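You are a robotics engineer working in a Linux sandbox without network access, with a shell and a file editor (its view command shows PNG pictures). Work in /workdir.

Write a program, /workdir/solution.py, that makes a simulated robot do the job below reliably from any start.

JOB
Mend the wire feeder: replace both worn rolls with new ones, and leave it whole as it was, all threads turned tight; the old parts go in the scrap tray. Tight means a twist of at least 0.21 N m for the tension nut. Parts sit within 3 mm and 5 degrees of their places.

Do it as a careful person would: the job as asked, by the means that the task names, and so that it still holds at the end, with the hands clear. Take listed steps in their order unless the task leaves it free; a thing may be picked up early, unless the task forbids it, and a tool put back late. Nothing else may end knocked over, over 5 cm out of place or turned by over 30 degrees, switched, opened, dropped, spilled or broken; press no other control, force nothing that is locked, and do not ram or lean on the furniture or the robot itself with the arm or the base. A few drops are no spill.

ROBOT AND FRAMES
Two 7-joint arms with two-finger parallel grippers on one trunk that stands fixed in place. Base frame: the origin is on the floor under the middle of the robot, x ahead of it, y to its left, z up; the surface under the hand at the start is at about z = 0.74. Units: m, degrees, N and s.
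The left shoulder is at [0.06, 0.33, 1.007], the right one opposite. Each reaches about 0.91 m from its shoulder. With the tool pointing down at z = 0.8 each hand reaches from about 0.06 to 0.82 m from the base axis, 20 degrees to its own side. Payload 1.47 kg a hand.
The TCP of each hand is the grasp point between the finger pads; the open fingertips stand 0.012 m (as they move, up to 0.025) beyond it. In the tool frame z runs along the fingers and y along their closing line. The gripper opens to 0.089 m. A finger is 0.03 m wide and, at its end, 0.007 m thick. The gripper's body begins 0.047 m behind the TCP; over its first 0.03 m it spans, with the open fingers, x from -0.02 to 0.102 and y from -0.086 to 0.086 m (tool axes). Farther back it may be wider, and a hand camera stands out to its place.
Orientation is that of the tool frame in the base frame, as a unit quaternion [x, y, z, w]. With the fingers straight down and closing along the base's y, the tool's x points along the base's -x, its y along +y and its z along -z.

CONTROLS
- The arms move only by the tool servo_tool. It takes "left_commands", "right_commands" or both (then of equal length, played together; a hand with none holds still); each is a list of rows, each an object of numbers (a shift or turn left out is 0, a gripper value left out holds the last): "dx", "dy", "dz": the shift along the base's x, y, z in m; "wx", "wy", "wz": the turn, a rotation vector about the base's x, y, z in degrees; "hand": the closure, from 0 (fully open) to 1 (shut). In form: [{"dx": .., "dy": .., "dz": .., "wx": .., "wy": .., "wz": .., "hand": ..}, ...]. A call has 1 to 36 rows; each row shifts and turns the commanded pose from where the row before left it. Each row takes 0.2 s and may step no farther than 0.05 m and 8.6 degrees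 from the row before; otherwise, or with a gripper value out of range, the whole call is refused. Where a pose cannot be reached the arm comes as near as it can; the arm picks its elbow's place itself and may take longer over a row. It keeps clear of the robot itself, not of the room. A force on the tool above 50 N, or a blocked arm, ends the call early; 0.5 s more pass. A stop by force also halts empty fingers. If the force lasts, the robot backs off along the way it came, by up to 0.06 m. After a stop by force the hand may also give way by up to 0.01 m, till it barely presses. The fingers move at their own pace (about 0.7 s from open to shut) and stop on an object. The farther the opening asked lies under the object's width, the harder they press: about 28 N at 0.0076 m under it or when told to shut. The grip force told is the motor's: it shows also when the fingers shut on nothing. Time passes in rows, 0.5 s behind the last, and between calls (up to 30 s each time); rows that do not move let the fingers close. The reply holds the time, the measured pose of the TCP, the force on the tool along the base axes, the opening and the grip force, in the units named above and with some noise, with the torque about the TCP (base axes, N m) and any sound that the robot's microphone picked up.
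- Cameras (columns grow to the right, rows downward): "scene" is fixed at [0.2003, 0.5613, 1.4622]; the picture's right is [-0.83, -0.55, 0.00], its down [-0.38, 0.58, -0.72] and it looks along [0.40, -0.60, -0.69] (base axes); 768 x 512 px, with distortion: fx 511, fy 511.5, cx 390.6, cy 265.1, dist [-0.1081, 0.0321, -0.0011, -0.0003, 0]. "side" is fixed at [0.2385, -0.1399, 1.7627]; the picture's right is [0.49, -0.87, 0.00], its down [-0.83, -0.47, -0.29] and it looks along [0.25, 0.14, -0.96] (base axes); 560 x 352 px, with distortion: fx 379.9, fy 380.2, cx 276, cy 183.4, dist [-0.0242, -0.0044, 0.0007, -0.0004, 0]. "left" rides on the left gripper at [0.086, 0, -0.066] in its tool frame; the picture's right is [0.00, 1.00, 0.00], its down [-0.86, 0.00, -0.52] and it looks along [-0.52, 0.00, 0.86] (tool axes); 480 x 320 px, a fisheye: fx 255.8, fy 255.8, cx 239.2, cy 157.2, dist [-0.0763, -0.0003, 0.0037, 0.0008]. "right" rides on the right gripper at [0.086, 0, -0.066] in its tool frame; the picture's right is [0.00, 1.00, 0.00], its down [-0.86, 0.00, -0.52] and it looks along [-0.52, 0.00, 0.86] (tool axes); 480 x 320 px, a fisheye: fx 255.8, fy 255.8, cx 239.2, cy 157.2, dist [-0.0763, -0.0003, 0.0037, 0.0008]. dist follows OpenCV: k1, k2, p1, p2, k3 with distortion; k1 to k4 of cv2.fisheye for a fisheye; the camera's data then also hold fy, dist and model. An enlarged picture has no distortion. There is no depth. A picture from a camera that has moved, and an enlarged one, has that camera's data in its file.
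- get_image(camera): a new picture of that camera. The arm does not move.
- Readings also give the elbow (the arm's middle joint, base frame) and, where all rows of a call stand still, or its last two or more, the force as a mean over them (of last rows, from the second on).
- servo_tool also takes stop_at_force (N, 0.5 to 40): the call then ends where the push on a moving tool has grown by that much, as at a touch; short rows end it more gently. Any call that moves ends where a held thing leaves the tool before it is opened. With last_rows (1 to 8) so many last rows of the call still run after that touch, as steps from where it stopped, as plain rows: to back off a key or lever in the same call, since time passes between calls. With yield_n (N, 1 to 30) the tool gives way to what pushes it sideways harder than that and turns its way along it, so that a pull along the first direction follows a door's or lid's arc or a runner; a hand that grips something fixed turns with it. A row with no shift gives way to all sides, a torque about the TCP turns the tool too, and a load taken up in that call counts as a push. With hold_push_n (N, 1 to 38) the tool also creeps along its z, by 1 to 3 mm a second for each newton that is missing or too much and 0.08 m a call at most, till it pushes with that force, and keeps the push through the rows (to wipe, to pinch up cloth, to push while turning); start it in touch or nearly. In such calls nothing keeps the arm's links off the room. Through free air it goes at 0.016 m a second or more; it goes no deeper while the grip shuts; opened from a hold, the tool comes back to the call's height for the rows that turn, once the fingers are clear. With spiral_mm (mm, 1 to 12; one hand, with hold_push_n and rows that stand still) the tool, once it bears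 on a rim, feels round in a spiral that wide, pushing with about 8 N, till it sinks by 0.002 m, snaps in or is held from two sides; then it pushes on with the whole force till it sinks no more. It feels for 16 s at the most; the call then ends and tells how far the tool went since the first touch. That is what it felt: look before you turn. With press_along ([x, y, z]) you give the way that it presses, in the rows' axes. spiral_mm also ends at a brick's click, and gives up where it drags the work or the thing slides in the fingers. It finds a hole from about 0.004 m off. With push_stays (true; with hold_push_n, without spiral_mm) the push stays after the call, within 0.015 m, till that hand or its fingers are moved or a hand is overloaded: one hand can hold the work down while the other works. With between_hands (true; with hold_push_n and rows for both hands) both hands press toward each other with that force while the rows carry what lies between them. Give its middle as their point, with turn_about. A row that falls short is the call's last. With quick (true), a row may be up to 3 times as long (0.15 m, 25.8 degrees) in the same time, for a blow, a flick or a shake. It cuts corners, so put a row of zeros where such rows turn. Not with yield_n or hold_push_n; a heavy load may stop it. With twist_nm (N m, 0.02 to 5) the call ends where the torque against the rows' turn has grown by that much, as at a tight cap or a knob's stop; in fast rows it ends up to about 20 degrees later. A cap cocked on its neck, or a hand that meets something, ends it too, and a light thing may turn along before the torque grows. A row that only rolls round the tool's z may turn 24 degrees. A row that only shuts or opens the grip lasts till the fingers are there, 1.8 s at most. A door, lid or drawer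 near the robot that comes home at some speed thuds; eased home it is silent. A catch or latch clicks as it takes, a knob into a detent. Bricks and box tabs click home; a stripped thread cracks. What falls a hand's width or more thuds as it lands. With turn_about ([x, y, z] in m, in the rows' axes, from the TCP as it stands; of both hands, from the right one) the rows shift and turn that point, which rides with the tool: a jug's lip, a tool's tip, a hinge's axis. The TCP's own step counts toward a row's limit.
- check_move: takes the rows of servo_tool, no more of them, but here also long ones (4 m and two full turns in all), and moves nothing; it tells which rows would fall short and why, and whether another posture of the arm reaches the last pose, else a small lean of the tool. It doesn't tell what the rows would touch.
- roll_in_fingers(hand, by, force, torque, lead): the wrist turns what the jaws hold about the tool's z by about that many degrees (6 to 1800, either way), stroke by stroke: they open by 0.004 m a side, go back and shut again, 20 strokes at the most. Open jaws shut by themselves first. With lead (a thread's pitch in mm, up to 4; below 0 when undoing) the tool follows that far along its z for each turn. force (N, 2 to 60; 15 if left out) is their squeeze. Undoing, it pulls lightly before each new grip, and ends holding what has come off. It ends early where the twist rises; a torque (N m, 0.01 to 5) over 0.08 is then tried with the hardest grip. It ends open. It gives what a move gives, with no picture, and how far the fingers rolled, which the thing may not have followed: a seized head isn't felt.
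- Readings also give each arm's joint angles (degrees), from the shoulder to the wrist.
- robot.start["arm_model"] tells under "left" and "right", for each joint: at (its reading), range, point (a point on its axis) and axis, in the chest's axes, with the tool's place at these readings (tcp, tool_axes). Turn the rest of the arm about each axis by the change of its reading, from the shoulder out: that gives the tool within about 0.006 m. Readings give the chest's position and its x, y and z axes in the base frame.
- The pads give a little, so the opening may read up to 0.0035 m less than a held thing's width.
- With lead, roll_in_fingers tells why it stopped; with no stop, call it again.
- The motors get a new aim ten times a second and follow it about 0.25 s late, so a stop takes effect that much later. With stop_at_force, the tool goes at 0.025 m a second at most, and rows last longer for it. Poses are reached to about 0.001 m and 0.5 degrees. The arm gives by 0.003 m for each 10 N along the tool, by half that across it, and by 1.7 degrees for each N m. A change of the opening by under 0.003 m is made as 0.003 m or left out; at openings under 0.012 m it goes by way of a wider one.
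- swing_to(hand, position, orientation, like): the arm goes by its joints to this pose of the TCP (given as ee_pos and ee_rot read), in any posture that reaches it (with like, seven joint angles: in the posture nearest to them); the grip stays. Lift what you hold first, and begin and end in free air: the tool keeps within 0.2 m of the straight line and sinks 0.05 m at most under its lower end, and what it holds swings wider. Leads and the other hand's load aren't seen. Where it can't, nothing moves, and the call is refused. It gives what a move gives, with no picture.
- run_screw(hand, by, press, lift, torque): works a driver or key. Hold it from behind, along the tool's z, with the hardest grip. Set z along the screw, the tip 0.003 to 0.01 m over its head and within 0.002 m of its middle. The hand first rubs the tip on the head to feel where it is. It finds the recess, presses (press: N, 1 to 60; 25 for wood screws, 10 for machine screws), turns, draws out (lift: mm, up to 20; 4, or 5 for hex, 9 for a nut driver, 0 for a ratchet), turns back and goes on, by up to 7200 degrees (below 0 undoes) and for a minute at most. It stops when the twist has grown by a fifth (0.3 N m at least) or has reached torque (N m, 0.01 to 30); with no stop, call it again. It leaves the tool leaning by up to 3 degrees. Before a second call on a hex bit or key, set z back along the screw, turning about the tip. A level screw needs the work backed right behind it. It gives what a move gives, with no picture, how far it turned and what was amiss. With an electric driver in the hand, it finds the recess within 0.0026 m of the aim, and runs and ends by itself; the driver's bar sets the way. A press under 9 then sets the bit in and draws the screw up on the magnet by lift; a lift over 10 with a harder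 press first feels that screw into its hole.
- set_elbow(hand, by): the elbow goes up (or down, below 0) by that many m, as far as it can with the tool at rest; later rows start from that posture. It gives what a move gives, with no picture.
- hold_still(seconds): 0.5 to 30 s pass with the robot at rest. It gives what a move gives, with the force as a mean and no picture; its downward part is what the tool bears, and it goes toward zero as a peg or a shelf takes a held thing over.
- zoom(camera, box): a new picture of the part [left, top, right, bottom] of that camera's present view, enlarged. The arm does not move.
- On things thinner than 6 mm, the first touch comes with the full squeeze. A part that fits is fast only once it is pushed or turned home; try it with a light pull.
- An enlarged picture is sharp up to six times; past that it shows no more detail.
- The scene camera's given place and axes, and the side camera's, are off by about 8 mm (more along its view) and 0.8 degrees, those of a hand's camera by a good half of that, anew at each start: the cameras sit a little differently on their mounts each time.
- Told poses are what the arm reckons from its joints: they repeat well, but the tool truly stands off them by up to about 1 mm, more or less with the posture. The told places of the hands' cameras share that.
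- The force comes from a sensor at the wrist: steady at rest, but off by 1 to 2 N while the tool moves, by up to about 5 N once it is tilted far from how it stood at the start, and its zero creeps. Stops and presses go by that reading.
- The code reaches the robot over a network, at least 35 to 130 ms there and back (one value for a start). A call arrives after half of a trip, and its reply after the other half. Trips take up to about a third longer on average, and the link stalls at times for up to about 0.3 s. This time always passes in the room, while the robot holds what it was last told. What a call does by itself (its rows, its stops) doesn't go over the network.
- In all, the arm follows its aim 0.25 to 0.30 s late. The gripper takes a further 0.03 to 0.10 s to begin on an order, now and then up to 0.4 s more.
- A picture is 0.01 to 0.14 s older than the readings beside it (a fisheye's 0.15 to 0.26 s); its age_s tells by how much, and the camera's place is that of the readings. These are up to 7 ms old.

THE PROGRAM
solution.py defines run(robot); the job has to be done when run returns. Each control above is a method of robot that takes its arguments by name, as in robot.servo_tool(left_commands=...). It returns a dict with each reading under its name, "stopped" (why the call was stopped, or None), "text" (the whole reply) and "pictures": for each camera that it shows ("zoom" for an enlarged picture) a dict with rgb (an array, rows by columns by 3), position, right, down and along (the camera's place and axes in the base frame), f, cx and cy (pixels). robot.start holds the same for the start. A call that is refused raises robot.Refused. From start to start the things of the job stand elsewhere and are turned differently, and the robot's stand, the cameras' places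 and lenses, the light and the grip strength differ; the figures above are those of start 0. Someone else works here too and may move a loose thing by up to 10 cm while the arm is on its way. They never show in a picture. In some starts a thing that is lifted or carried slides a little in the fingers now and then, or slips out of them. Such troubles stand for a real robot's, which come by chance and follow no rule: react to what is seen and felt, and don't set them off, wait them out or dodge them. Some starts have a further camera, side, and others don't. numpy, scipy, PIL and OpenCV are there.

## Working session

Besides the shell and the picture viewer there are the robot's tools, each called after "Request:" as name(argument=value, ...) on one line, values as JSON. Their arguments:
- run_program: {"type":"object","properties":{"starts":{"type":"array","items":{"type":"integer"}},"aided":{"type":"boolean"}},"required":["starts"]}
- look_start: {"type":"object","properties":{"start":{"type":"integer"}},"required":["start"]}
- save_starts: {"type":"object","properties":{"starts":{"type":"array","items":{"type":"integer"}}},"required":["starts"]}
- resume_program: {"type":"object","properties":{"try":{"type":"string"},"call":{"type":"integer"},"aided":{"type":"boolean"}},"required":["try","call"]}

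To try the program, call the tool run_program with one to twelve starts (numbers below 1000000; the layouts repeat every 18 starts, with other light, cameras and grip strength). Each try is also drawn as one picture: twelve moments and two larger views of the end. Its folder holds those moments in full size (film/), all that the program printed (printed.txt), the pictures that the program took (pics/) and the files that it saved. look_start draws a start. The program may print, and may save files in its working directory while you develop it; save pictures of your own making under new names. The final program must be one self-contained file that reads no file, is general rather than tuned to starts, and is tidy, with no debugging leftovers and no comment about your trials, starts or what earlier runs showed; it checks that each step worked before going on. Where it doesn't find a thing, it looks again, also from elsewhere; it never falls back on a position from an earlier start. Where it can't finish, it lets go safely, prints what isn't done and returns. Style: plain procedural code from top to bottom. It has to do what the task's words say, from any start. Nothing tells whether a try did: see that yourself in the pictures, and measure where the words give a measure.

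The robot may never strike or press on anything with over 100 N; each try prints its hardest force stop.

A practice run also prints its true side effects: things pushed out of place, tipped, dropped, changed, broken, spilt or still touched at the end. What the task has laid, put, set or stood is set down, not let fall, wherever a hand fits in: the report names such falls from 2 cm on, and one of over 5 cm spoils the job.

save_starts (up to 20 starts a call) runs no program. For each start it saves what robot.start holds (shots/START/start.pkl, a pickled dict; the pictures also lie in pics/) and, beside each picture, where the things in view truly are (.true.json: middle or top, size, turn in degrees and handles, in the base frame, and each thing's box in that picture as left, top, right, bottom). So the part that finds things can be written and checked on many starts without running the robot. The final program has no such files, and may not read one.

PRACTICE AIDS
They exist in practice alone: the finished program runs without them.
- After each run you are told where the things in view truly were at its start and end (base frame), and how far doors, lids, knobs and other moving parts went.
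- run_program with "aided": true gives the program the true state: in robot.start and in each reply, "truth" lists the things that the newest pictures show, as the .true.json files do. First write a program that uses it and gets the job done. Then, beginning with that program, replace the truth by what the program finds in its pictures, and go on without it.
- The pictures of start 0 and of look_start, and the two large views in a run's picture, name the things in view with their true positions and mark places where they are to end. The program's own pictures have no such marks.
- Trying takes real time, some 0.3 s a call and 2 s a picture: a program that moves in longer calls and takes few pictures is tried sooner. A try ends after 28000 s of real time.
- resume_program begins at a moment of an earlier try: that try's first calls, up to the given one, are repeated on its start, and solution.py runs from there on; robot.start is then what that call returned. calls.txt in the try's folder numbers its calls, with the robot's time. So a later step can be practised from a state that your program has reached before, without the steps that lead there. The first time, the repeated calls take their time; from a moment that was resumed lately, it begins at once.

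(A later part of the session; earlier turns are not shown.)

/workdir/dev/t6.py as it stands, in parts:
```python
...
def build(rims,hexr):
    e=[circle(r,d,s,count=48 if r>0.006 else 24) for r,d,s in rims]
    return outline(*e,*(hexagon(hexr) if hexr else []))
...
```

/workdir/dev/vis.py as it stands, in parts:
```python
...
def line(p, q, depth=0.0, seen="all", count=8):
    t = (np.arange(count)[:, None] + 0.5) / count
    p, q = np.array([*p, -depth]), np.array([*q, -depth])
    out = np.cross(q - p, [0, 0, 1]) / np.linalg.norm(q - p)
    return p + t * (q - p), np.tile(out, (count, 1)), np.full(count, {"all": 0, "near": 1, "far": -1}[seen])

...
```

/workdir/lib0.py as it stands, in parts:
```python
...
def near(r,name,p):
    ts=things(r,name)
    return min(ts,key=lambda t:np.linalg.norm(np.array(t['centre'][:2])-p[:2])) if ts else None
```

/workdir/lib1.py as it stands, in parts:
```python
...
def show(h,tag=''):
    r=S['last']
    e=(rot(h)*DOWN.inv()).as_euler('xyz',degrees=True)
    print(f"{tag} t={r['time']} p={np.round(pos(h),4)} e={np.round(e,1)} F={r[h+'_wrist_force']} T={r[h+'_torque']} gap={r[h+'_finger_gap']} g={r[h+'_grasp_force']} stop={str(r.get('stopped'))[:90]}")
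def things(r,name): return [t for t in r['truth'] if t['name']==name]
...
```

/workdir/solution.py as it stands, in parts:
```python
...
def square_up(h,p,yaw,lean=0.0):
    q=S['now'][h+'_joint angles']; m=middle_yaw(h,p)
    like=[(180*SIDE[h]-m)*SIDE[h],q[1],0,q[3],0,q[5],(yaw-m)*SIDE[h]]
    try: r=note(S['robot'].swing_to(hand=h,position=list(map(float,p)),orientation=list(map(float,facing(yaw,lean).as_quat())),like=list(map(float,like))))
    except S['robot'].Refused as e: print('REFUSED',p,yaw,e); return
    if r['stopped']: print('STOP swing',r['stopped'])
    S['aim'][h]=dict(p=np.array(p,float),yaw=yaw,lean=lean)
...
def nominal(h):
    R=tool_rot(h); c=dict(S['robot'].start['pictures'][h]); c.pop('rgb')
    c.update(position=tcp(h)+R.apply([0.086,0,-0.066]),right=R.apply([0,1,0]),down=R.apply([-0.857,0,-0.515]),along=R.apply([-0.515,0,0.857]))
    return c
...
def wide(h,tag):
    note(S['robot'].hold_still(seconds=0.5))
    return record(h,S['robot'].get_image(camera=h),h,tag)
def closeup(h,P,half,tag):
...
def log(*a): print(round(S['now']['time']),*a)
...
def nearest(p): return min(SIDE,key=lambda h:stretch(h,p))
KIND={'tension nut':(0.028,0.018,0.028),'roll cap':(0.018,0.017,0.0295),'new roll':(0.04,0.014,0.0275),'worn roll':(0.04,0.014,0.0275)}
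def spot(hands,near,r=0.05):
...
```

```bash
mkdir -p /workdir/src && cd /workdir/src && cat > 1_head.py <<'EOF'
"""Mend the wire feeder.

The nuts, the pressure bridge and the caps come off and are laid on the table. The worn rolls go
into the scrap tray and the new ones onto the hex shafts. Then caps, bridge and nuts go back, and
the nuts are turned tight. Everything is found with the hands' cameras.

Units are m, degrees and N. A thing's pose is [x, y, z, yaw, tilt about x, tilt about y] of the
middle of its top; for the bridge, of its plate's top. A hand's attitude is a yaw about the
vertical and a lean about its closing line.
"""
import math
from types import SimpleNamespace

import cv2
import numpy as np
from scipy.optimize import least_squares
from scipy.spatial.transform import Rotation

SIDE = {"left": 1, "right": -1}
TABLE = 0.74
UP = np.array([0.0, 0.0, 1.0])
S = SimpleNamespace()  # the robot, its last readings and all that is known of the bench


class Mishap(Exception):
    """A step went wrong in a way that allows another try."""


class GiveUp(Exception):
    """The job cannot be finished."""


# ---------------------------------------------------------------- the parts

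# An edge is (points, outward normals, side). Side 1 shows only where it faces the camera,
# -1 only where it faces away, 0 always.
def circle(radius, depth=0.0, side=0, centre=(0, 0), count=48):
    angles = np.arange(count) * 2 * np.pi / count
    outward = np.stack([np.cos(angles), np.sin(angles), 0 * angles], -1)
    return outward * radius + [*centre, -depth], outward, np.full(count, side)


def polygon(corners, count, depth=0.0, side=0):
    edges = []
    for start, end in zip(corners, np.roll(corners, -1, 0)):
        start, end = np.r_[start, -depth], np.r_[end, -depth]
        outward = np.cross(end - start, UP) / np.linalg.norm(end - start)
        points = start + np.linspace(0.14, 0.86, count)[:, None] * (end - start)
        edges.append((points, np.tile(outward, (count, 1)), np.full(count, side)))
    return outline(*edges)


def rectangle(x, y, depth=0.0, side=0):
    return polygon(np.array([(-x, -y), (x, -y), (x, y), (-x, y)]), 20, depth, side)


def outline(*edges):
    return tuple(np.concatenate(column) for column in zip(*edges))


HEX_BORE = polygon(circle(0.0103, count=6)[0][:, :2], 6)
POST, SHAFT = np.array([-0.024, 0.092]), np.array([-0.016, 0.04])  # left ones, from the plate's middle

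# width: between the jaws; half: half the footprint; grip: the TCP over the top when gripped;
# seat: the top's height on the feeder; lead: the way from there till it is free;
# period: the turn after which it is the same again (0 if round); rim: the depth of its widest edge;
# match: the share of its outline that a picture has to show.
KINDS = {
    "nut": SimpleNamespace(
        width=0.028, half=(0.014, 0.014), tall=0.018, grip=0.0105, seat=0.853, lead=0.018, period=0,
        rim=0.0, match=0.42,
        edges=outline(circle(0.0136), circle(0.0136, 0.0111, 1), circle(0.00435, count=24))),
    "cap": SimpleNamespace(
        width=0.018, half=(0.013, 0.013), tall=0.017, grip=0.0125, seat=0.825, lead=0.009, period=0,
        rim=0.0145, match=0.45,
        edges=outline(circle(0.007, 0, 1, count=32), circle(0.009, 0.002, -1),
                      circle(0.013, 0.0145, 1), circle(0.013, 0.017, 1))),
    "worn roll": SimpleNamespace(
        width=0.04, half=(0.02, 0.02), tall=0.014, grip=0.0135, seat=0.808, lead=0.014, period=60,
        rim=0.0, match=0.55,
        edges=outline(circle(0.02), circle(0.02, 0.014, 1), HEX_BORE)),
    "new roll": SimpleNamespace(
        width=0.04, half=(0.02, 0.02), tall=0.014, grip=0.0135, seat=0.808, lead=0.014, period=60,
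        rim=0.0, match=0.7,
        edges=outline(circle(0.02), circle(0.017), circle(0.014), HEX_BORE)),
    "bridge": SimpleNamespace(
        width=0.044, half=(0.036, 0.104), tall=0.049, grip=0.0305, seat=0.835, lead=0.067, period=360,
        rim=0.0, match=0.5,
        edges=outline(rectangle(0.036, 0.104),
                      *[circle(radius, centre=hole * [1, side], count=16)
                        for radius, hole in ((0.00675, SHAFT), (0.0044, POST)) for side in (1, -1)])),
    "tray": SimpleNamespace(
        half=(0.055, 0.075), tall=0.035, period=180, rim=0.0, match=0.55,
        edges=outline(rectangle(0.055, 0.075, 0, -1), rectangle(0.055, 0.075, 0.035, 1))),
}
BRIDGE, TRAY = "pressure bridge", "scrap tray"
TRAY_FLOOR, DECK = TABLE + 0.004, TABLE + 0.05
PITCH = 0.00125  # of the nuts' thread
THREAD = 0.0075  # a nut rises so far from tight till it is free
TIGHT = 0.3  # N m; over the 0.21 asked by more than the sensor's noise

# Blocks that stand for the feeder's fixed parts: x, y, half length in x, in y, height of the top.
FEEDER_BLOCKS = [
    (-0.002, 0, 0.064, 0.126, 0.757), (-0.003, 0, 0.053, 0.11, 0.794),  # base, deck and gears
    (0.004, 0.093, 0.003, 0.03, 0.805), (0.004, -0.093, 0.003, 0.03, 0.805),  # wire guides
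    (-0.024, 0.092, 0.004, 0.004, 0.853), (-0.024, -0.092, 0.004, 0.004, 0.853),  # posts
    (-0.016, 0.04, 0.004, 0.004, 0.817), (-0.016, -0.04, 0.004, 0.004, 0.817),  # shafts
    (0.082, 0.04, 0.033, 0.022, 0.79),  # motor
]


def kind_of(name):
    return KINDS[name.split(" ", 1)[1]]


def is_large(name):
    return name in (BRIDGE, TRAY)


def wrap(angle, period=360):
    return (angle + period / 2) % period - period / 2


def distance(a, b):
    """How far two points are apart, seen from above."""
    return math.hypot(a[0] - b[0], a[1] - b[1])


def turned(xy, yaw):
    cos, sin = np.cos(np.radians(yaw)), np.sin(np.radians(yaw))
    x, y = np.moveaxis(np.asarray(xy, float), -1, 0)
    return np.stack([cos * x - sin * y, sin * x + cos * y], -1)


def beside(pose, offset):
    """The base-frame x and y of a point given in a thing's own frame."""
    return pose[:2] + turned(offset, pose[3])


def level_pose(xy, z, yaw=0.0):
    return np.array([xy[0], xy[1], z, yaw, 0.0, 0.0])


EOF
cat > 2_motion.py <<'EOF'
# ---------------------------------------------------------------- the arms

def tcp(hand):
    return np.array(S.now[hand + "_ee_pos"], float) - S.bias[hand]


def tool_turn(hand):
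    return Rotation.from_quat(S.now[hand + "_ee_rot"])


def gap(hand):
    return S.now[hand + "_finger_gap"]


def force(hand):
    return np.array(S.now[hand + "_wrist_force"], float)


def attitude(yaw, lean=0.0):
    return Rotation.from_euler("ZY", [yaw, 180 - lean], degrees=True)


def measured_yaw(hand):
    closing = tool_turn(hand).apply([0, 1, 0])
    return math.degrees(math.atan2(-closing[0], closing[1]))


def middle_yaw(hand, point):
    """The hand's yaw at this point with the last joint in the middle of its range."""
    x, y = point[:2] - S.shoulder[hand][:2]
    return math.degrees(math.atan2(y, x)) + 180 * SIDE[hand]


def stretch(hand, point, yaw, lean=0.0):
    """The distance from the shoulder to the wrist, as a share of the most that the arm allows."""
    along = attitude(yaw, lean).apply(UP)
    arm = point - 0.247 * along - S.shoulder[hand]
    outward = arm * [1, 1, 0] - (arm[:2] @ along[:2]) * along
    return np.linalg.norm(arm - 0.076 * outward / np.linalg.norm(outward)) / 0.64


def within_reach(hand, point, yaw, lean=0.0):
    point = np.array(point, float)
    inward = (S.shoulder[hand] - point) * [1, 1, 0]
    for _ in range(200):
        if stretch(hand, point, yaw, lean) <= 1:
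            break
        point += 0.004 * inward
    return point


def nearer_hand(point):
    return min(SIDE, key=lambda hand: distance(S.shoulder[hand], point))


def call(control, **arguments):
    """Use one of the robot's controls, and notice if what is held has left the fingers."""
    reply = getattr(S.robot, control)(**arguments)
    S.now = {**S.now, **reply}
    S.steady = control in ("hold_still", "get_image", "zoom")
    if reply.get("stopped"):
        aim = S.aim[S.hand]
        aim.point = tcp(S.hand)
        aim.yaw += wrap(measured_yaw(S.hand) - aim.yaw)
        aim.lean = math.degrees(math.asin(tool_turn(S.hand).apply([-1, 0, 0])[2]))
    if S.held:
        name = S.held.name
        if "left the tool" in (reply.get("stopped") or "") or gap(S.hand) < 0.6 * kind_of(name).width:
            S.things[name], S.held = held_pose(), None
            raise Mishap(f"the {name} slipped out of the fingers")
    return reply


def send(rows, **options):
    for first in range(0, len(rows), 36):
        reply = call("servo_tool", **{S.hand + "_commands": rows[first:first + 36]}, **options)
        if reply["stopped"]:
            break
    return reply


def move(point, yaw=None, lean=None, step=0.04, stop_at=None):
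    """Take the working hand straight to a pose. Tells whether it got there without a touch."""
    aim = S.aim[S.hand]
    yaw = aim.yaw if yaw is None else yaw
    lean = aim.lean if lean is None else lean
    way = np.asarray(point, float) - aim.point
    count = max(1, math.ceil(np.linalg.norm(way) / step),
                math.ceil(math.hypot(yaw - aim.yaw, lean - aim.lean) / 8))
    turns = [attitude(*angles) for angles in np.linspace([aim.yaw, aim.lean], [yaw, lean], count + 1)]
    steps = [np.r_[way / count, (b * a.inv()).as_rotvec(degrees=True)] for a, b in zip(turns, turns[1:])]
    rows = [dict(zip(("dx", "dy", "dz", "wx", "wy", "wz"), values.tolist())) for values in steps]
    aim.point, aim.yaw, aim.lean = aim.point + way, yaw, lean
    stopped = send(rows, **({"stop_at_force": stop_at} if stop_at else {}))["stopped"]
    if stopped and not stop_at:
        raise Mishap(f"the arm was stopped ({stopped})")
    return not stopped


def rise(by, **options):
    return move(S.aim[S.hand].point + by * UP, **options)


def go_exactly(point, yaw=None, lean=None):
    """Move, then work off what the joints' friction leaves of the way."""
    move(point, yaw, lean, step=0.01)
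    for _ in range(5):
        if distance(point, tcp(S.hand)) < 0.0003:
            break
        move(S.aim[S.hand].point + 0.6 * (point - tcp(S.hand)) * [1, 1, 0])


def jaws(opening):
    S.aim[S.hand].opening = opening
    send([{"hand": 1 - opening / 0.089}])


def square_up():
    """Bring the elbow back over the line from shoulder to hand; the tool stays where it is."""
    aim, side, joints = S.aim[S.hand], SIDE[S.hand], S.now[S.hand + "_joint angles"]
    middle = middle_yaw(S.hand, aim.point)
    like = [180 - middle * side, joints[1], 0, joints[3], 0, joints[5], (aim.yaw - middle) * side]
    try:
        call("swing_to", hand=S.hand, position=(aim.point + S.bias[S.hand]).tolist(),
             orientation=attitude(aim.yaw, aim.lean).as_quat().tolist(), like=[float(q) for q in like])
    except S.robot.Refused:
        pass


def travel(point, yaw, lean=0.0, opening=None):
    """Go up, across and down to a pose, clear of all that is known to stand on the bench."""
    aim = S.aim[S.hand]
    point = within_reach(S.hand, point, yaw, lean)
    middle = middle_yaw(S.hand, point)
    yaw = middle + float(np.clip(wrap(yaw - middle), -163, 163))
    over = height_to_pass(point, yaw, lean, max(gap(S.hand), opening or 0))
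    if aim.point[2] < over:
        move(within_reach(S.hand, [*aim.point[:2], over], aim.yaw, aim.lean))
    if opening not in (None, aim.opening):
        jaws(opening)
    move(within_reach(S.hand, [*point[:2], max(over, point[2])], yaw, lean), yaw, lean)
    square_up()
    if over > point[2] and not move(point, step=0.02, stop_at=8):
        raise Mishap("something is in the hand's way")
    if np.linalg.norm(tcp(S.hand) - point) > 0.01:
        raise Mishap("the arm fell short")


def park():
    if S.hand:
        travel([0.33, 0.42 * SIDE[S.hand], 1.02], 70 * SIDE[S.hand])
        S.hand = None


def use(hand):
    """Make this the working hand; the other one waits at its side."""
    if S.hand != hand:
        park()
        S.hand = hand


EOF
cat > 3_room.py <<'EOF'
# ---------------------------------------------------------------- room to move

def blocks_of(name):
    """A loose thing as blocks: x, y, yaw, half length in x, in y, rounding, height of the top."""
    pose, (x, y) = S.things[name], kind_of(name).half
    if name == BRIDGE:
        return [(*pose[:2], pose[3], x, y, 0, pose[2]), (*pose[:2], pose[3], 0.009, 0.022, 0, pose[2] + 0.022)]
    if name == TRAY:
        walls = [((x, 0), (0, y)), ((-x, 0), (0, y)), ((0, y), (x, 0)), ((0, -y), (x, 0))]
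        return [(*beside(pose, 0.97 * np.array(middle)), pose[3], *half, 0.003, pose[2]) for middle, half in walls]
    return [(*pose[:2], 0, 0, 0, x, pose[2])]


def all_blocks(but=None):
    loose = [block for name in S.things if name != but for block in blocks_of(name)]
    return np.array(S.fixed_blocks + loose).reshape(-1, 7)


def gaps_to(blocks, points):
    """For each point and each block, the distance between them seen from above."""
    local = turned(np.asarray(points)[..., None, :2] - blocks[:, :2], -blocks[:, 2])
    return np.linalg.norm(np.maximum(np.abs(local) - blocks[:, 3:5], 0), axis=-1) - blocks[:, 5]


def hand_points(opening):
    """Points on the underside of the fingers, the body, the camera and the wrist, in tool axes."""
    profile = [(0, 0.025), (0.007, 0.025), (0.014, 0.008), (0.022, -0.004), (0.031, -0.008), (0.042, -0.026)]
    fingers = [(x, side * (opening / 2 + out), z) for out, z in profile for x in (-0.015, 0, 0.015) for side in (1, -1)]
    body = [(x, y, -0.041) for x in (-0.02, 0.02) for y in np.linspace(-0.08, 0.08, 11)]
    camera = [(x, y, -0.041) for x in np.linspace(0.036, 0.102, 5) for y in (-0.026, -0.009, 0.009, 0.026)]
    wrist = [circle(radius, depth, count=8)[0] for radius, depth in ((0.06, 0.08), (0.08, 0.16), (0.09, 0.25))]
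    return np.vstack([fingers, body, camera, *wrist])


def footprint(name):
    x, y = kind_of(name).half
    return np.array([(a, b) for a in np.linspace(-x, x, 3) for b in np.linspace(-y, y, 1 + math.ceil(y / 0.014))])


def height_to_pass(point, yaw, lean, opening):
    """The height of the TCP at which the hand and its load clear everything on the way to a pose."""
    aim, hand, swept = S.aim[S.hand], hand_points(opening), []
    for x, y, yaw_there, lean_there in np.linspace([*aim.point[:2], aim.yaw, aim.lean], [*point[:2], yaw, lean], 30):
        turn = attitude(yaw_there, lean_there)
        swept.append(turn.apply(hand) + [x, y, 0])
        if S.held:
            base = turned(footprint(S.held.name), yaw_there - S.held.turn)
            underside = np.c_[base, np.full(len(base), -kind_of(S.held.name).tall)]
            swept.append(underside + turn.apply(S.held.offset) + [x, y, 0])
    swept, blocks = np.vstack(swept), all_blocks()
    ground = np.where(gaps_to(blocks, swept) < 0.025, blocks[:, 6], TABLE).max(1, initial=TABLE)
    return (ground - swept[:, 2]).max() + 0.025


def grip_point(name, pose, yaw, lean):
    """Where the TCP has to be for the pads to lie on a part."""
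    height = kind_of(name).grip - 0.018 + 0.012 * abs(math.sin(math.radians(lean)))
    return pose[:3] + height * UP - 0.018 * attitude(yaw, lean).apply(UP)


def grip_cost(hand, name, pose, yaw, lean):
    """How awkward it is to grip or release a part so; infinite where it can't be done."""
    kind, point = kind_of(name), grip_point(name, pose, yaw, lean)
    on_feeder = pose[2] > kind.seat - 0.005
    reach = stretch(hand, point + (0.045 + on_feeder * kind.lead) * UP, yaw, lean)
    roll = abs(wrap(yaw - middle_yaw(hand, point)))
    if reach > 1 or roll > 162 or distance(point, S.shoulder[hand]) < 0.22:
        return math.inf
    points, blocks = attitude(yaw, lean).apply(hand_points(kind.width + 0.012)) + point, all_blocks(name)
    room = np.where(points[:, 2:] < blocks[:, 6] + 0.002, gaps_to(blocks, points), 1).min()
    if room < 0.002 or points[:, 2].min() < TABLE:
        return math.inf
    return (3 * max(0, 1 - room / 0.02) ** 2 + (max(0, reach - 0.92) / 0.08) ** 2
            + (max(0, roll - 140) / 30) ** 2 + (lean / 15) ** 2 + 0.3 * reach)


def grip_turns(name):
    """The yaws of the hand against the part that give a good grip."""
    return range(0, 360, 180 if name == BRIDGE else 15)


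def choose_grip(name, goals):
    """The best hand, lean and turn to take a part with, so that it can be set at one of the goals."""
    period, pose = kind_of(name).period or 15, S.things[name]
    best, choice = math.inf, None
    for lean in (0, 10, -10, 20, -20, 30, -30):
        for hand in SIDE:
            taking = {turn: grip_cost(hand, name, pose, pose[3] + turn, lean) for turn in grip_turns(name)}
            if min(taking.values()) >= best:
                continue
            setting = {turn: min((grip_cost(hand, name, goal, goal[3] + turn, lean) for goal in goals), default=0)
                       for turn in grip_turns(name)}
            for turn, cost in taking.items():
                cost += min(setting[other] for other in setting if (other - turn) % period == 0)
                cost += 0.2 * (hand != S.hand)
                if cost < best:
                    best, choice = cost, (hand, lean, turn)
    return choice


def choose_release(goals):
    """The best of these goals for the held part, and the hand's yaw there; earlier goals count as better."""
    name, lean = S.held.name, S.aim[S.hand].lean
    period = kind_of(name).period
    choices = [(grip_cost(S.hand, name, goal, goal[3] + turn, lean) + 0.05 * rank, rank, goal[3] + turn)
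               for rank, goal in enumerate(goals) for turn in grip_turns(name)
               if not period or abs(wrap(turn - S.held.turn, period)) <= 7.5 or name == BRIDGE and
               abs(wrap(turn - S.held.turn)) < 90]
    cost, rank, yaw = min(choices, default=(math.inf, 0, 0))
    if cost == math.inf:
        raise Mishap(f"the {name} can't be brought to its place in this grip")
    return goals[rank], yaw


def free_spots(name, near):
    """Places on the table for a part, within the working hand's reach, the best first."""
    offsets = [(x, y) for x in np.arange(-0.26, 0.061, 0.02) for y in np.arange(-0.52, 0.521, 0.02)]
    spots = np.array([xy for xy in beside(S.feeder, offsets) if 0.3 < distance(xy, S.shoulder[S.hand]) < 0.64])
    covered = spots[:, None] + turned(footprint(name), S.feeder[3])
    room = gaps_to(all_blocks(name), covered).min((1, 2))
    cost = np.linalg.norm(spots - near[:2], axis=1) + 20 * np.maximum(0, 0.045 - room)
    for other, pose in S.things.items():
        if other == TRAY:
            cost += 10 * (np.linalg.norm(spots - pose[:2], axis=1) < 0.09)
        elif BRIDGE in (name, other) and pose[2] < DECK + 0.005:  # a part could get lost under the bridge
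            cost += 5 * np.maximum(0, 0.12 - gaps_to(np.array(blocks_of(other)), covered).min((1, 2)))
    return [level_pose(spots[i], TABLE + kind_of(name).tall, S.feeder[3]) for i in np.argsort(cost)[:30]
            if room[i] > 0.01]


def tray_spots(name):
    """Places on the tray's floor where nothing lies yet."""
    tray = S.things[TRAY]
    spots = [beside(tray, (x, y)) for x in (0, -0.018, 0.018) for y in (0.033, -0.033, 0.04, -0.04, 0)]
    others = [pose for other, pose in S.things.items() if other not in (name, TRAY)]
    return [level_pose(xy, TRAY_FLOOR + kind_of(name).tall, tray[3]) for xy in spots
            if all(distance(xy, pose) > 0.05 for pose in others)]


EOF
cat > 4_vision.py <<'EOF'
# ---------------------------------------------------------------- pictures

def camera_at(pic, error):
    """A picture with its camera's pose corrected by a shift and a turn in tool axes."""
    tilt = Rotation.from_rotvec(pic["tool"].apply(error[3:]), degrees=True)
    return dict(pic, position=pic["tcp"] + pic["tool"].apply(error[:3] + [0.0865, 0, -0.066]),
                axes=tilt.apply(pic["told axes"]))


def as_taken(pic, axes):
    pic = dict(pic, tcp=tcp(S.hand), tool=tool_turn(S.hand))
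    pic["told axes"] = np.array(axes, float)
    return camera_at(pic, S.camera_error[S.hand])


def project(pic, points):
    x, y, z = np.moveaxis((points - pic["position"]) @ pic["axes"].T, -1, 0)
    if pic.get("model") == "fisheye":
        radius = np.hypot(x, y) + 1e-9
        angle = np.minimum(np.arctan2(radius, z), 1.6)
        scale = angle * np.polyval([*pic["dist"][::-1], 1], angle ** 2) / radius
    else:
        scale = 1 / np.maximum(z, 1e-3)
    return np.stack([pic["cx"] + pic["f"] * scale * x, pic["cy"] + pic.get("fy", pic["f"]) * scale * y], -1)


def picture(centre=None, half=0.034):
    """The working hand's view; if a point is given, enlarged round it (None if that is out of view)."""
    if not S.steady:
        call("hold_still", seconds=0.5)
    if centre is None:
        pic = call("get_image", camera=S.hand)["pictures"][S.hand]
    else:
        mount = [[0, 1, 0], [-0.856, 0, -0.517], [-0.517, 0, 0.856]]
        wide = as_taken(S.robot.start["pictures"][S.hand], tool_turn(S.hand).apply(mount))
        pixel, size = project(wide, centre[:3]), np.array(wide["rgb"].shape[1::-1])
        if np.any(np.abs(pixel - size / 2) > size / 2 - 8):
            return None
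        pixels = max(40, wide["f"] * half / np.linalg.norm(centre[:3] - wide["position"]))
        box = np.r_[np.maximum(pixel - pixels, 0), np.minimum(pixel + pixels, size)].astype(int)
        pic = call("zoom", camera=S.hand, box=box.tolist())["pictures"]["zoom"]
    return as_taken(pic, [pic["right"], pic["down"], pic["along"]])


def gradients(rgb, blur):
    """Gradients of brightness and two colour differences along columns and rows, against the local light."""
    rgb = rgb.astype(np.float32)
    light = cv2.GaussianBlur(rgb.mean(2), (0, 0), 8 * blur)[..., None] + 12
    mixed = cv2.GaussianBlur(rgb, (0, 0), blur) @ np.float32([[0.33, 1, 0], [0.33, -1, 1], [0.33, 0, -1]])
    return [cv2.Sobel(mixed, cv2.CV_32F, *order) * blur / 3.2 / light for order in ((1, 0), (0, 1))]


def edge_strength(grads, pixels, normals):
    """How strongly the picture changes across and along edges with these normals."""
    gx, gy = (cv2.remap(grad, np.float32(pixels), None, cv2.INTER_LINEAR) for grad in grads)
    nx, ny = normals[:, :1, None], normals[:, 1:, None]
    return np.linalg.norm(gx * nx + gy * ny, axis=-1), np.linalg.norm(gx * ny - gy * nx, axis=-1)


def rotation_of(pose):
    return Rotation.from_rotvec([*pose[4:], 0], degrees=True) * Rotation.from_rotvec(pose[3] * UP, degrees=True)


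def visible_edges(pic, edges, pose):
    """The points of an outline that the camera can see, with their pixels and normals in the picture."""
    points, outward, side = edges
    turn = rotation_of(pose)
    places, outward = turn.apply(points) + pose[:3], turn.apply(outward)
    sight = pic["position"] - places
    facing = np.sum(outward * sight, 1) / np.linalg.norm(sight, axis=1)
    pixels = project(pic, places)
    tangents = project(pic, places + 1e-4 * np.cross(turn.apply(UP), outward)) - pixels
    normals = tangents[:, ::-1] * [1, -1] / (np.linalg.norm(tangents, axis=1, keepdims=True) + 1e-12)
    inside = np.all((pixels > 4) & (pixels < np.array(pic["rgb"].shape[1::-1]) - 5), axis=1)
    keep = inside & ((side == 0) | (side * facing > 0.1))
    return points[keep], pixels[keep], normals[keep]


def rough_fit(pic, edges, guess, spread, blur):
    """Try the outline at all places, distances and turns within the spread; gives the best pose."""
    def steps(limit, step):
        return np.arange(-round(limit / step), round(limit / step) + 1) * step

    grads, away = gradients(pic["rgb"], 1.6 * blur), np.linalg.norm(guess[:3] - pic["position"])
    ray, metres = (guess[:3] - pic["position"]) / away, away / pic["f"]
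    finest = 2 * blur * metres / np.abs(edges[0][:, :2]).max()
    offsets = steps(3 * spread[:3].max() / metres, 2 * blur)
    shifts = np.stack(np.meshgrid(offsets, offsets), -1).reshape(-1, 2)
    best, pose = 0, guess
    for depth in steps(2.5 * spread[2] / max(0.4, abs(ray[2])), away * finest):
        for yaw in steps(2.5 * spread[3], math.degrees(1.5 * finest)):
            trial = guess + [*(ray * depth), yaw, 0, 0]
            _, pixels, normals = visible_edges(pic, edges, trial)
            if len(pixels) < 24:
                continue
            across, along = edge_strength(grads, pixels[:, None] + shifts, normals)
            clear = np.maximum(across - along, 0)
            scores = (clear / (clear + 0.15)).mean(0)
            if scores.max() > best:
                best = scores.max()
                pose = trial + [*(shifts[scores.argmax()] * metres @ pic["axes"][:2]), 0, 0, 0]
    return pose


def fit(pic, edges, guess, spread):
    """Lay an outline on the picture's edges. Gives its pose and the share of it that lies on an edge."""
    blur = 1 if pic.get("model") == "fisheye" else 2
    spread = np.array(spread, float)
    pose, grads = rough_fit(pic, edges, guess, spread, blur), gradients(pic["rgb"], blur)
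    for width in (3, 2, 1.5, 1.5):
        points, pixels, normals = visible_edges(pic, edges, pose)
        if len(points) < 24:
            return guess, 0.0
        offsets = np.linspace(-1, 1, 41) * width * blur
        across, along = edge_strength(grads, pixels[:, None] + normals[:, None] * offsets[:, None], normals)
        peak = np.arange(len(points)), across.argmax(1)
        found = pixels + normals * offsets[peak[1], None]
        clear = (peak[1] % 40 > 0) & (across[peak] > np.maximum(0.05, 1.3 * along[peak]))

        def misses(trial):
            return np.sum((project(pic, rotation_of(trial).apply(points) + trial[:3]) - found) * normals, 1) / blur

        for _ in range(4):
            miss = misses(pose)
            slopes = np.array([misses(pose + step) - miss for step in 0.01 * np.diag(spread)]) / 0.01
            weighted = slopes * clear * np.minimum(across[peak] / 0.2, 1) ** 2 / (1 + (miss / 0.6) ** 2)
            pull = weighted @ miss + (pose - guess) / np.maximum(spread, 1e-9) * (spread > 0)
            pose = pose - spread * np.linalg.solve(weighted @ slopes.T + np.eye(6), pull)
    return pose, float(np.mean(clear & (np.abs(misses(pose)) < 0.9)))


def onto_plane(pic, pose, point, normal):
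    """One picture tells a distance poorly: slide the pose along the line of sight onto a plane, if that is near."""
    sight = pose[:3] - pic["position"]
    share = (point - pose[:3]) @ normal / (sight @ normal)
    return pose + [*(share * sight), 0, 0, 0] if abs(share) < 0.022 else pose


def plan_view(pic, centre, z, half, cell):
    """The picture as seen from straight above, for things at the height z; also each cell's x and y."""
    ticks = np.arange(-round(half / cell), round(half / cell) + 1) * cell
    places = np.stack(np.meshgrid(centre[0] + ticks, centre[1] + ticks, z), -1)[:, :, 0]
    return cv2.remap(pic["rgb"], np.float32(project(pic, places)), None, cv2.INTER_LINEAR), places[..., :2]


def sightings(pic, name, z, centre, half):
    """Poses at the height z where the wide picture shows something like a thing's rim, the best first."""
    kind, cell = kind_of(name), 0.003 if is_large(name) else 0.0015
    view, places = plan_view(pic, centre, z - kind.rim, half + max(kind.half), cell)
    gx, gy = gradients(view, 1.0)
    field = np.sum((gx + 1j * gy) ** 2, -1)
    field *= 1 / (np.abs(field) + 0.03)
    points, outward, _ = (column[np.isclose(kind.edges[0][:, 2], -kind.rim)] for column in kind.edges)
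    size = math.ceil(math.hypot(*kind.half) / cell) + 1
    best, yaws = np.zeros(field.shape), np.zeros(field.shape)
    for yaw in range(0, 180 if is_large(name) else 1, 3):
        kernel = np.zeros((2 * size + 1, 2 * size + 1), complex)
        columns, rows = (np.rint(turned(points[:, :2], yaw) / cell).astype(int) + size).T
        np.add.at(kernel, (rows, columns), (turned(outward[:, :2], yaw) @ [1, 1j]) ** 2 / len(points))
        score = sum(cv2.filter2D(np.float32(part(field)), -1, np.float32(part(kernel))) for part in (np.real, np.imag))
        best, yaws = np.maximum(best, score), np.where(score > best, yaw, yaws)
    peaks = np.argwhere((best > 0.2) & (best == cv2.dilate(best, np.ones((15, 15)))))
    return [level_pose(places[tuple(peak)], z, yaws[tuple(peak)]) for peak in sorted(peaks, key=lambda p: -best[tuple(p)])]


EOF
cat > 5_find.py <<'EOF'
# ---------------------------------------------------------------- finding things

def resting_heights(name):
    """The heights that a thing's top has on the table, in the tray and in its place on the feeder."""
    kind = kind_of(name)
    return [TABLE + kind.tall] + ([] if name == TRAY else [TRAY_FLOOR + kind.tall, kind.seat])


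def measure(name, guess, spread=0.003, pic=None):
    """Fit a thing's outline near a guess. Gives the picture, the pose and how well it fits (1 is enough)."""
    kind = kind_of(name)
    pic = pic or (picture() if is_large(name) else picture(guess, 0.025 + 3 * spread))
    if pic is None:
        return None, guess, 0.0
    turns = [3, 1, 2] if is_large(name) else [kind.period / 5, 0, 0]
    pose, share = fit(pic, kind.edges, guess, [spread, spread, 0.003, *turns])
    return pic, pose, share / kind.match


def examine(name, guess, spread=0.003, pic=None):
    """Look for a thing that rests near a guess. Notes its pose and tells whether it is there."""
    pic, pose, quality = measure(name, guess * [1, 1, 1, 1, 0, 0], spread, pic)
    if quality >= 1:
        height = min(resting_heights(name), key=lambda z: abs(z - pose[2]))
        S.things[name] = onto_plane(pic, pose, height * UP, UP)
    return quality >= 1


def pick_out(pic, name, centre, half, heights):
    """Look for a thing anywhere round a centre in a wide picture, checking the likeliest places closely."""
    for z in heights:
        raised = z > TABLE + kind_of(name).tall + 0.02
        guesses = [guess for guess in sightings(pic, name, z, centre, half)
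                   if (not raised or S.feeder is None or distance(guess, S.feeder) < 0.14)
                   and all(distance(guess, pose) > 0.012 or abs(pose[2] - z) > 0.008
                           for other, pose in S.things.items() if other != name)]
        for guess in guesses[:2 if raised else 4]:
            if name == BRIDGE:
                guess = max(guess, guess - [0, 0, 0, 180, 0, 0], key=lambda way: measure(name, way, pic=pic)[2])
            if examine(name, guess, pic=pic if is_large(name) else None):
                return True
    return False


def look_down_on(point, yaw):
    """Give the working hand a wide view of what lies round a point."""
    view = within_reach(S.hand, [*(point[:2] - turned((0.06, 0), yaw)), 1.0], yaw)
    ground = np.where(gaps_to(all_blocks(), view) < 0.12, all_blocks()[:, 6], TABLE).max()
    travel([*view[:2], max(view[2], ground + 0.06)], yaw, opening=None if S.held else 0.089)
    return picture()


def overviews():
    """Wide pictures of the working hand's side of the table."""
    side = SIDE[S.hand]
    travel([0.42, 0.12 * side, 1.08], 15 * side, opening=None if S.held else 0.089)
    yield picture()
    if S.feeder is not None:
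        travel([S.feeder[0] + 0.02, 0.5 * S.feeder[1] + 0.17 * side, 1.03], 15 * side)
        yield picture()
    travel([0.3, 0.3 * side, 1.1], 25 * side)
    yield picture()


def search(name):
    """Find a thing again: from four sides round where it was, then all over the table."""
    kind = kind_of(name)
    heights = [TABLE + kind.tall + 0.001]
    if name != TRAY:
        heights += [kind.seat] + ([] if name == BRIDGE else [kind.seat + 0.008, DECK + kind.tall, 0.835 + kind.tall])
    last = S.things.get(name)
    for centre in [last] if last is not None else [beside(S.feeder, (0.08, y)) for y in (0.12, -0.12)]:
        use(S.hand if S.held else nearer_hand(centre))
        for yaw in (0, 90, 180, 270):
            if pick_out(look_down_on(centre, yaw * SIDE[S.hand]), name, centre, 0.13, heights):
                return True
    for hand in [S.hand] if S.held else SIDE:
        use(hand)
        for pic in overviews():
            if pick_out(pic, name, beside(S.feeder, (-0.08, 0.25 * SIDE[hand])), 0.36, heights):
                return True
    return False


def calibrate(nut):
    """Learn how the working hand's camera sits on its mount, by looking at one nut from several sides."""
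    def misses(values):
        terms = [(values[2:3] - nut[2]) / 0.0003, values[3:6] / 0.004, values[6:] / 0.45]
        for pic, seen in views:
            camera = camera_at(pic, values[3:])
            due = camera["axes"] @ (values[:3] - camera["position"])
            terms += [(due[:2] - seen[:2] * due[2] / seen[2]) / 0.00015, (due[2:] - seen[2]) / 0.001]
        return np.concatenate(terms)

    views, place = [], nut[:3]
    for over, turn, aside in ((0.08, -140, 0), (0.06, -140, 0.05), (0.06, -140, -0.05), (0.032, -140, 0),
                              (0.032, -50, 0), (0.08, -50, 0), (0.08, 40, 0), (0.032, 40, 0)):
        yaw = middle_yaw(S.hand, place) + turn * SIDE[S.hand]
        travel([*(place[:2] + turned((0, aside), yaw)), nut[2] + over], yaw, opening=0.089)
        pic, pose, quality = measure("left nut", level_pose(place, nut[2]), 0.005 if views else 0.008)
        if quality >= 1:
            views.append((pic, pic["axes"] @ (pose[:3] - pic["position"])))
            values = least_squares(misses, np.r_[place, S.camera_error[S.hand]], loss="soft_l1",
                                   x_scale=[0.001] * 6 + [0.1] * 3).x
            place, S.camera_error[S.hand] = values[:3], values[3:]
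    if len(views) < 5:
        raise Mishap("the nut doesn't show clearly")
    return place


def note_feeder():
    """Take the feeder's place from its bridge, and the places of its parts from that."""
    S.feeder = level_pose(S.things[BRIDGE], KINDS["bridge"].seat, wrap(S.things[BRIDGE][3]))
    S.fixed_blocks = [(*beside(S.feeder, (x, y)), S.feeder[3], half_x, half_y, 0, top)
                      for x, y, half_x, half_y, top in FEEDER_BLOCKS]
    S.things[BRIDGE] = S.feeder
    for side, sign in SIDE.items():
        for kind, offset in (("nut", POST), ("cap", SHAFT), ("worn roll", SHAFT)):
            S.things[f"{side} {kind}"] = level_pose(beside(S.feeder, offset * [1, sign]), KINDS[kind].seat, S.feeder[3])


def find_feeder():
    """Find the feeder, and calibrate both cameras on its nut nearest to the middle."""
    for hand in SIDE:
        use(hand)
        if any(pick_out(pic, BRIDGE, (0.6, 0), 0.35, [KINDS["bridge"].seat]) for pic in overviews()):
            break
    else:
        raise GiveUp("the feeder can't be found")
    note_feeder()
    nut = min((S.things[side + " nut"] for side in SIDE), key=lambda pose: abs(pose[1]))
    first = calibrate(nut)
    use("left" if S.hand == "right" else "right")
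    S.bias[S.hand] += (calibrate(first) - first) * [1, 1, 0]  # so both hands reckon in one frame
    S.aim[S.hand].point -= S.bias[S.hand]
    travel([*beside(S.feeder, (-0.02, 0)), 0.93], S.feeder[3])
    if not examine(BRIDGE, S.feeder, 0.005):
        raise Mishap("the bridge doesn't show clearly")
    note_feeder()


def note_leaflet(pics):
    """Find the foot of the leaflet that leans back behind the feeder, and keep it as a flight of blocks."""
    paper, cell = 0, 0.005
    for pic in pics:
        view, places = plan_view(pic, beside(S.feeder, (0.16, 0)), TABLE, 0.45, cell)
        red, blue = np.log(view[..., 0] + 4.0), np.log(view[..., 2] + 4.0)
        wood = red > math.log(40)
        paper = np.maximum(paper, (blue - red > np.median((blue - red)[wood]) + 0.25) & (red > np.median(red[wood]) - 0.3))
    ticks = np.arange(-50, 51) * cell
    behind = turned(places - S.feeder[:2], -S.feeder[3])[..., 0] > 0.09
    best, foot = 0.35, None
    for yaw in S.feeder[3] + np.arange(-40, 41, 2):
        depth, aside = np.moveaxis(turned(np.stack(np.meshgrid(ticks, ticks), -1), -yaw), -1, 0)
        sheet, around = (np.abs(depth - 0.01) < 0.01) & (np.abs(aside) < 0.21), (np.abs(depth) < 0.02) & (np.abs(aside) < 0.24)
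        score = behind * cv2.filter2D(np.float32(paper), -1, np.float32((2.0 * sheet - around) / sheet.sum()))
        if score.max() > best:
            best, foot = score.max(), level_pose(places[np.unravel_index(score.argmax(), score.shape)], TABLE, yaw)
    if foot is not None:
        S.fixed_blocks += [(*beside(foot, ((0.2 + depth) / 2, 0)), foot[3], (0.2 - depth) / 2, 0.22, 0, TABLE + 2 * depth + 0.02)
                           for depth in np.arange(0, 0.14, 0.015)]


def survey():
    """Find the tray, the new rolls and the leaflet."""
    wanted, forward = [TRAY, "left new roll", "right new roll"], []
    for hand in sorted(SIDE, key=lambda hand: hand != S.hand):
        use(hand)
        for number, pic in zip(range(2), overviews()):
            forward += [pic] * number
            for name in wanted:
                if name not in S.things:
                    pick_out(pic, name, beside(S.feeder, (-0.08, 0.25 * SIDE[hand])), 0.36, resting_heights(name)[:1])
    note_leaflet(forward)
    for name in wanted:
        if name not in S.things and not search(name):
            raise GiveUp(f"the {name} can't be found")


EOF
cat > 6_handle.py <<'EOF'
# ---------------------------------------------------------------- handling parts

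def held_pose():
    """Where the held part should be, if it hasn't slid."""
    return level_pose(*np.split(tcp(S.hand) + tool_turn(S.hand).apply(S.held.offset), [2]), 0) + [
        0, 0, 0, measured_yaw(S.hand) - S.held.turn, 0, 0]


def check_grip():
    """See how the part sits in the fingers now. Gives its pose, or None if it doesn't sit straight."""
    due = held_pose()
    pic, pose, quality = measure(S.held.name, due)
    if quality < 0.75:
        return None
    if S.held.name != BRIDGE:
        pose = onto_plane(pic, pose, due[:3], tool_turn(S.hand).apply([1, 0, 0]))
    S.held.offset = tool_turn(S.hand).inv().apply(pose[:3] - tcp(S.hand))
    S.held.turn += due[3] - pose[3]
    return pose


def hand_over(goal, yaw, lean):
    """Where the TCP has to be for the held part to be at a goal."""
    return goal[:3] - attitude(yaw, lean).apply(S.held.offset)


def take(name, hand, lean, turn):
    """Go down on a part, looking on the way, grip it and lift it free. False if it has to be planned anew."""
    kind, planned = kind_of(name), S.things[name]
    use(hand)
    yaw = planned[3] + turn
    travel(grip_point(name, planned, yaw, lean) + 0.045 * UP, yaw, lean, kind.width + 0.012)
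    for around in (False, True):
        if not examine(name, S.things[name], 0.002 if around else 0.004):
            raise Mishap(f"the {name} isn't where it was")
        pose = S.things[name]
        if np.linalg.norm(pose[:3] - planned[:3]) > 0.005 or abs(pose[3] - planned[3]) > 6:
            return False
        yaw = S.aim[hand].yaw + wrap(pose[3] + turn - S.aim[hand].yaw)
        point = grip_point(name, pose, yaw, lean)
        if not around:
            move(point + 0.035 * UP, yaw)
            if not move(point, step=0.005, stop_at=6):
                raise Mishap(f"the fingers met something at the {name}")
    go_exactly(point, yaw)
    S.places.setdefault(name, pose)
    jaws(0)
    if abs(gap(hand) - kind.width) > 0.004:
        jaws(kind.width + 0.012)
        raise Mishap(f"the fingers missed the {name}")
    offset = tool_turn(hand).inv().apply(pose[:3] - tcp(hand)) * [1, 0, 1]
    S.held = SimpleNamespace(name=name, offset=offset, turn=turn)
    del S.things[name]
    lead = kind.lead + kind.seat - pose[2] if pose[2] > kind.seat - 0.005 else 0
    if not rise(max(lead, 0) + 0.012, step=0.004, stop_at=18):
        move(point, step=0.004, stop_at=8)
        let_go(pose)
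        raise Mishap(f"the {name} doesn't come free")
    return True


def let_go(pose):
    """Open the fingers on a part that rests at this pose, and lift them clear of it."""
    name = S.held.name
    S.things[name], S.held = pose, None
    jaws(kind_of(name).width + 0.012)
    rise(0.045)


def set_down(goals):
    """Set the held part down at the best of these places; where something is in the way, at the next best."""
    name, lean = S.held.name, S.aim[S.hand].lean
    for _ in range(3):
        goal, yaw = choose_release(goals)
        travel(hand_over(goal, yaw, lean) + 0.025 * UP, yaw, lean)
        check_grip()
        point = hand_over(goal, yaw, lean)
        if move(point + 0.006 * UP, step=0.005, stop_at=4):
            rise(-0.014, step=0.002, stop_at=2.5)
        if held_pose()[2] < goal[2] + 0.008:
            return let_go(level_pose(held_pose(), goal[2], held_pose()[3]))
        rise(0.03)
        goals = [other for other in goals if distance(other, goal) > 0.045]
    raise Mishap(f"something is in the way of the {name}")


def fetch(name, goals):
    """Take a part in a grip that suits the goals, setting it down in front of the feeder to regrip if need be."""
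    for _ in range(6):
        direct = choose_grip(name, goals)
        grip = direct or choose_grip(name, [])
        if grip is None:
            raise Mishap(f"there is no room to grip the {name}")
        if take(name, *grip):
            if direct:
                return
            set_down(free_spots(name, np.array([S.feeder[0] - 0.16, 0])))
    raise Mishap(f"the {name} can't be gripped as it is needed")


def slide_on(name, rest):
    """Fetch a part and lower it over its shaft or posts till it rests so far over its place.

    Where it catches, it backs off and tries a little to the side. It is still held at the end."""
    kind, goal = kind_of(name), S.places[name]
    fetch(name, [goal])
    yaw, lean = choose_release([goal])[1], S.aim[S.hand].lean
    above = (kind.lead + 0.012) * UP
    travel(hand_over(goal, yaw, lean) + above, yaw, lean)
    for _ in range(2):
        pose = check_grip()
        if pose is None:
            raise Mishap(f"the {name} doesn't sit straight in the fingers")
        yaw = S.aim[S.hand].yaw + (wrap(goal[3] - pose[3], kind.period) if kind.period else 0)
        tilt = turned(pose[4:] - goal[4:], -yaw)[1]
        lean += tilt
        change = abs(yaw - S.aim[S.hand].yaw) + abs(tilt)
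        move(hand_over(goal, yaw, lean) + above, yaw, lean)
        if change < 0.5:
            break
    point, height = hand_over(goal, yaw, lean), kind.lead + 0.002
    nudges = [(0, 0)] + [turned((radius, 0), angle + 30 * ring) for ring, radius in enumerate((0.001, 0.002))
                         for angle in (0, 180, 60, 240, 120, 300)]
    for nudge in nudges:
        go_exactly(point + [*nudge, height])
        move([*S.aim[S.hand].point[:2], point[2] + rest - 0.003], step=0.002, stop_at=4)
        height = tcp(S.hand)[2] - point[2]
        if height < rest + 0.003:
            return
        height += 0.003
        rise(0.003)
    raise Mishap(f"the {name} doesn't go on")


def confirm(name, rest=0.0):
    """See that a part lies in its place, so far over it as told."""
    goal = S.places[name]
    if not examine(name, goal + [0, 0, rest, 0, 0, 0]):
        raise Mishap(f"the {name} doesn't show in its place")
    pose = S.things[name]
    if distance(pose, goal) > 0.003 or abs(pose[2] - goal[2] - rest) > 0.002:
        raise Mishap(f"the {name} doesn't sit right")


def reach_for_nut(name, turn):
    """Put the open fingers round a nut on its post, with the wrist turned so far from its middle."""
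    post = S.things[name]
    use(nearer_hand(post))
    yaw = middle_yaw(S.hand, post) - 45 * SIDE[S.hand] + turn
    travel(grip_point(name, post, yaw, 0) + 0.03 * UP, yaw, opening=0.04)
    if not examine(name, post) or distance(S.things[name], post) > 0.004:
        raise Mishap(f"the {name} isn't on its post")
    point = grip_point(name, level_pose(S.places.setdefault(name, S.things[name]), S.things[name][2]), yaw, 0)
    if not move(point, step=0.005, stop_at=6):
        raise Mishap(f"the fingers met something at the {name}")
    go_exactly(point)
    return point


def roll(by, to, rows=9, **options):
    """Turn the hand about its own axis while it goes to a point. Tells whether it turned all the way."""
    aim = S.aim[S.hand]
    drift = tcp(S.hand) - aim.point
    way = to - aim.point - (drift - np.clip(drift, -0.0005, 0.0005))
    aim.point, aim.yaw = np.array(to), aim.yaw + by
    row = dict(zip(("dx", "dy", "dz", "wz"), (np.r_[way * UP, by] / rows).tolist()))
    return not send([row] * rows, **options)["stopped"]


EOF
cat > 7_job.py <<'EOF'
# ---------------------------------------------------------------- the steps of the job

def put_aside(name):
    """Take a part off the feeder and set it on the table."""
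    if S.things[name][2] > TRAY_FLOOR + kind_of(name).tall + 0.003:
        start = S.things[name]
        fetch(name, [])
        set_down(free_spots(name, start))


def take_off_nut(name):
    """Unscrew a nut in half turns till it stands free on its post, and put it aside."""
    seat = KINDS["nut"].seat
    if name not in S.places or distance(S.things[name], S.places[name]) < 0.004:
        point = reach_for_nut(name, -90)
        top = S.things[name][2]
        for stroke in range(max(0, round((seat + THREAD - top) / (PITCH / 2))) + 3):
            lift = min(PITCH / 2, max(0, seat + THREAD + 0.0005 - top))
            point, top = point + lift * UP, top + lift
            jaws(0)
            roll(180, point, 9 if stroke else 22)
            jaws(0.04)
            roll(-180, point)
        S.things[name] = level_pose(S.places[name], seat + THREAD)
    put_aside(name)


def in_tray(name):
    tray, pose = S.things[TRAY], S.things[name]
    inside = np.abs(turned(pose[:2] - tray[:2], -tray[3])) < np.array(KINDS["tray"].half) - 0.015
    return inside.all() and pose[2] < tray[2]


def find_tray():
    """Look where the tray stands now; what lies in it is taken to have gone along."""
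    before, inside = S.things[TRAY], [name for name in S.things if not is_large(name) and in_tray(name)]
    if not examine(TRAY, before, pic=look_down_on(before, 15 * SIDE[S.hand])) and not search(TRAY):
        raise GiveUp("the scrap tray can't be found")
    tray = S.things[TRAY]
    tray[3] = before[3] + wrap(tray[3] - before[3], 180)
    for name in inside:
        S.things[name][:2] = beside(tray, turned(S.things[name][:2] - before[:2], -before[3]))


def scrap(name):
    """Take a worn roll off its shaft and set it into the tray."""
    if not in_tray(name):
        fetch(name, tray_spots(name))
        find_tray()
        set_down(tray_spots(name))
        find_tray()
    if not examine(name, S.things[name], 0.004) or not in_tray(name):
        raise Mishap(f"the {name} doesn't show in the tray")


def fit_roll(name):
    """Put a new roll on the shaft where the worn one sat, its hex turned as that one's was."""
    S.places[name] = S.places[name.replace("new", "worn")]
    slide_on(name, 0)
    let_go(S.places[name])
    confirm(name)


def fit_cap(name):
    """Put a cap on its shaft and push till it snaps home."""
    slide_on(name, 0.002)
    for _ in range(12):
        if "snap" in S.now["text"] or force(S.hand)[2] > 24:
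            break
        rise(-0.001)
    snapped = "snap" in S.now["text"]
    move(tcp(S.hand))
    let_go(S.places[name])
    if not snapped:
        jaws(0)
        move([*S.places[name][:2], S.places[name][2] + 0.015], step=0.002, stop_at=25)
        rise(0.035)
        jaws(0.03)
    confirm(name)


def fit_bridge(name):
    slide_on(name, 0)
    let_go(S.places[name])
    confirm(name)


def start_nut(name):
    """Set a nut on the plain tip of its post."""
    slide_on(name, THREAD)
    let_go(S.places[name] + [0, 0, THREAD, 0, 0, 0])
    confirm(name, THREAD)


def tighten(name):
    """Run a nut down in half turns, then turn on in small steps till the twist is enough."""
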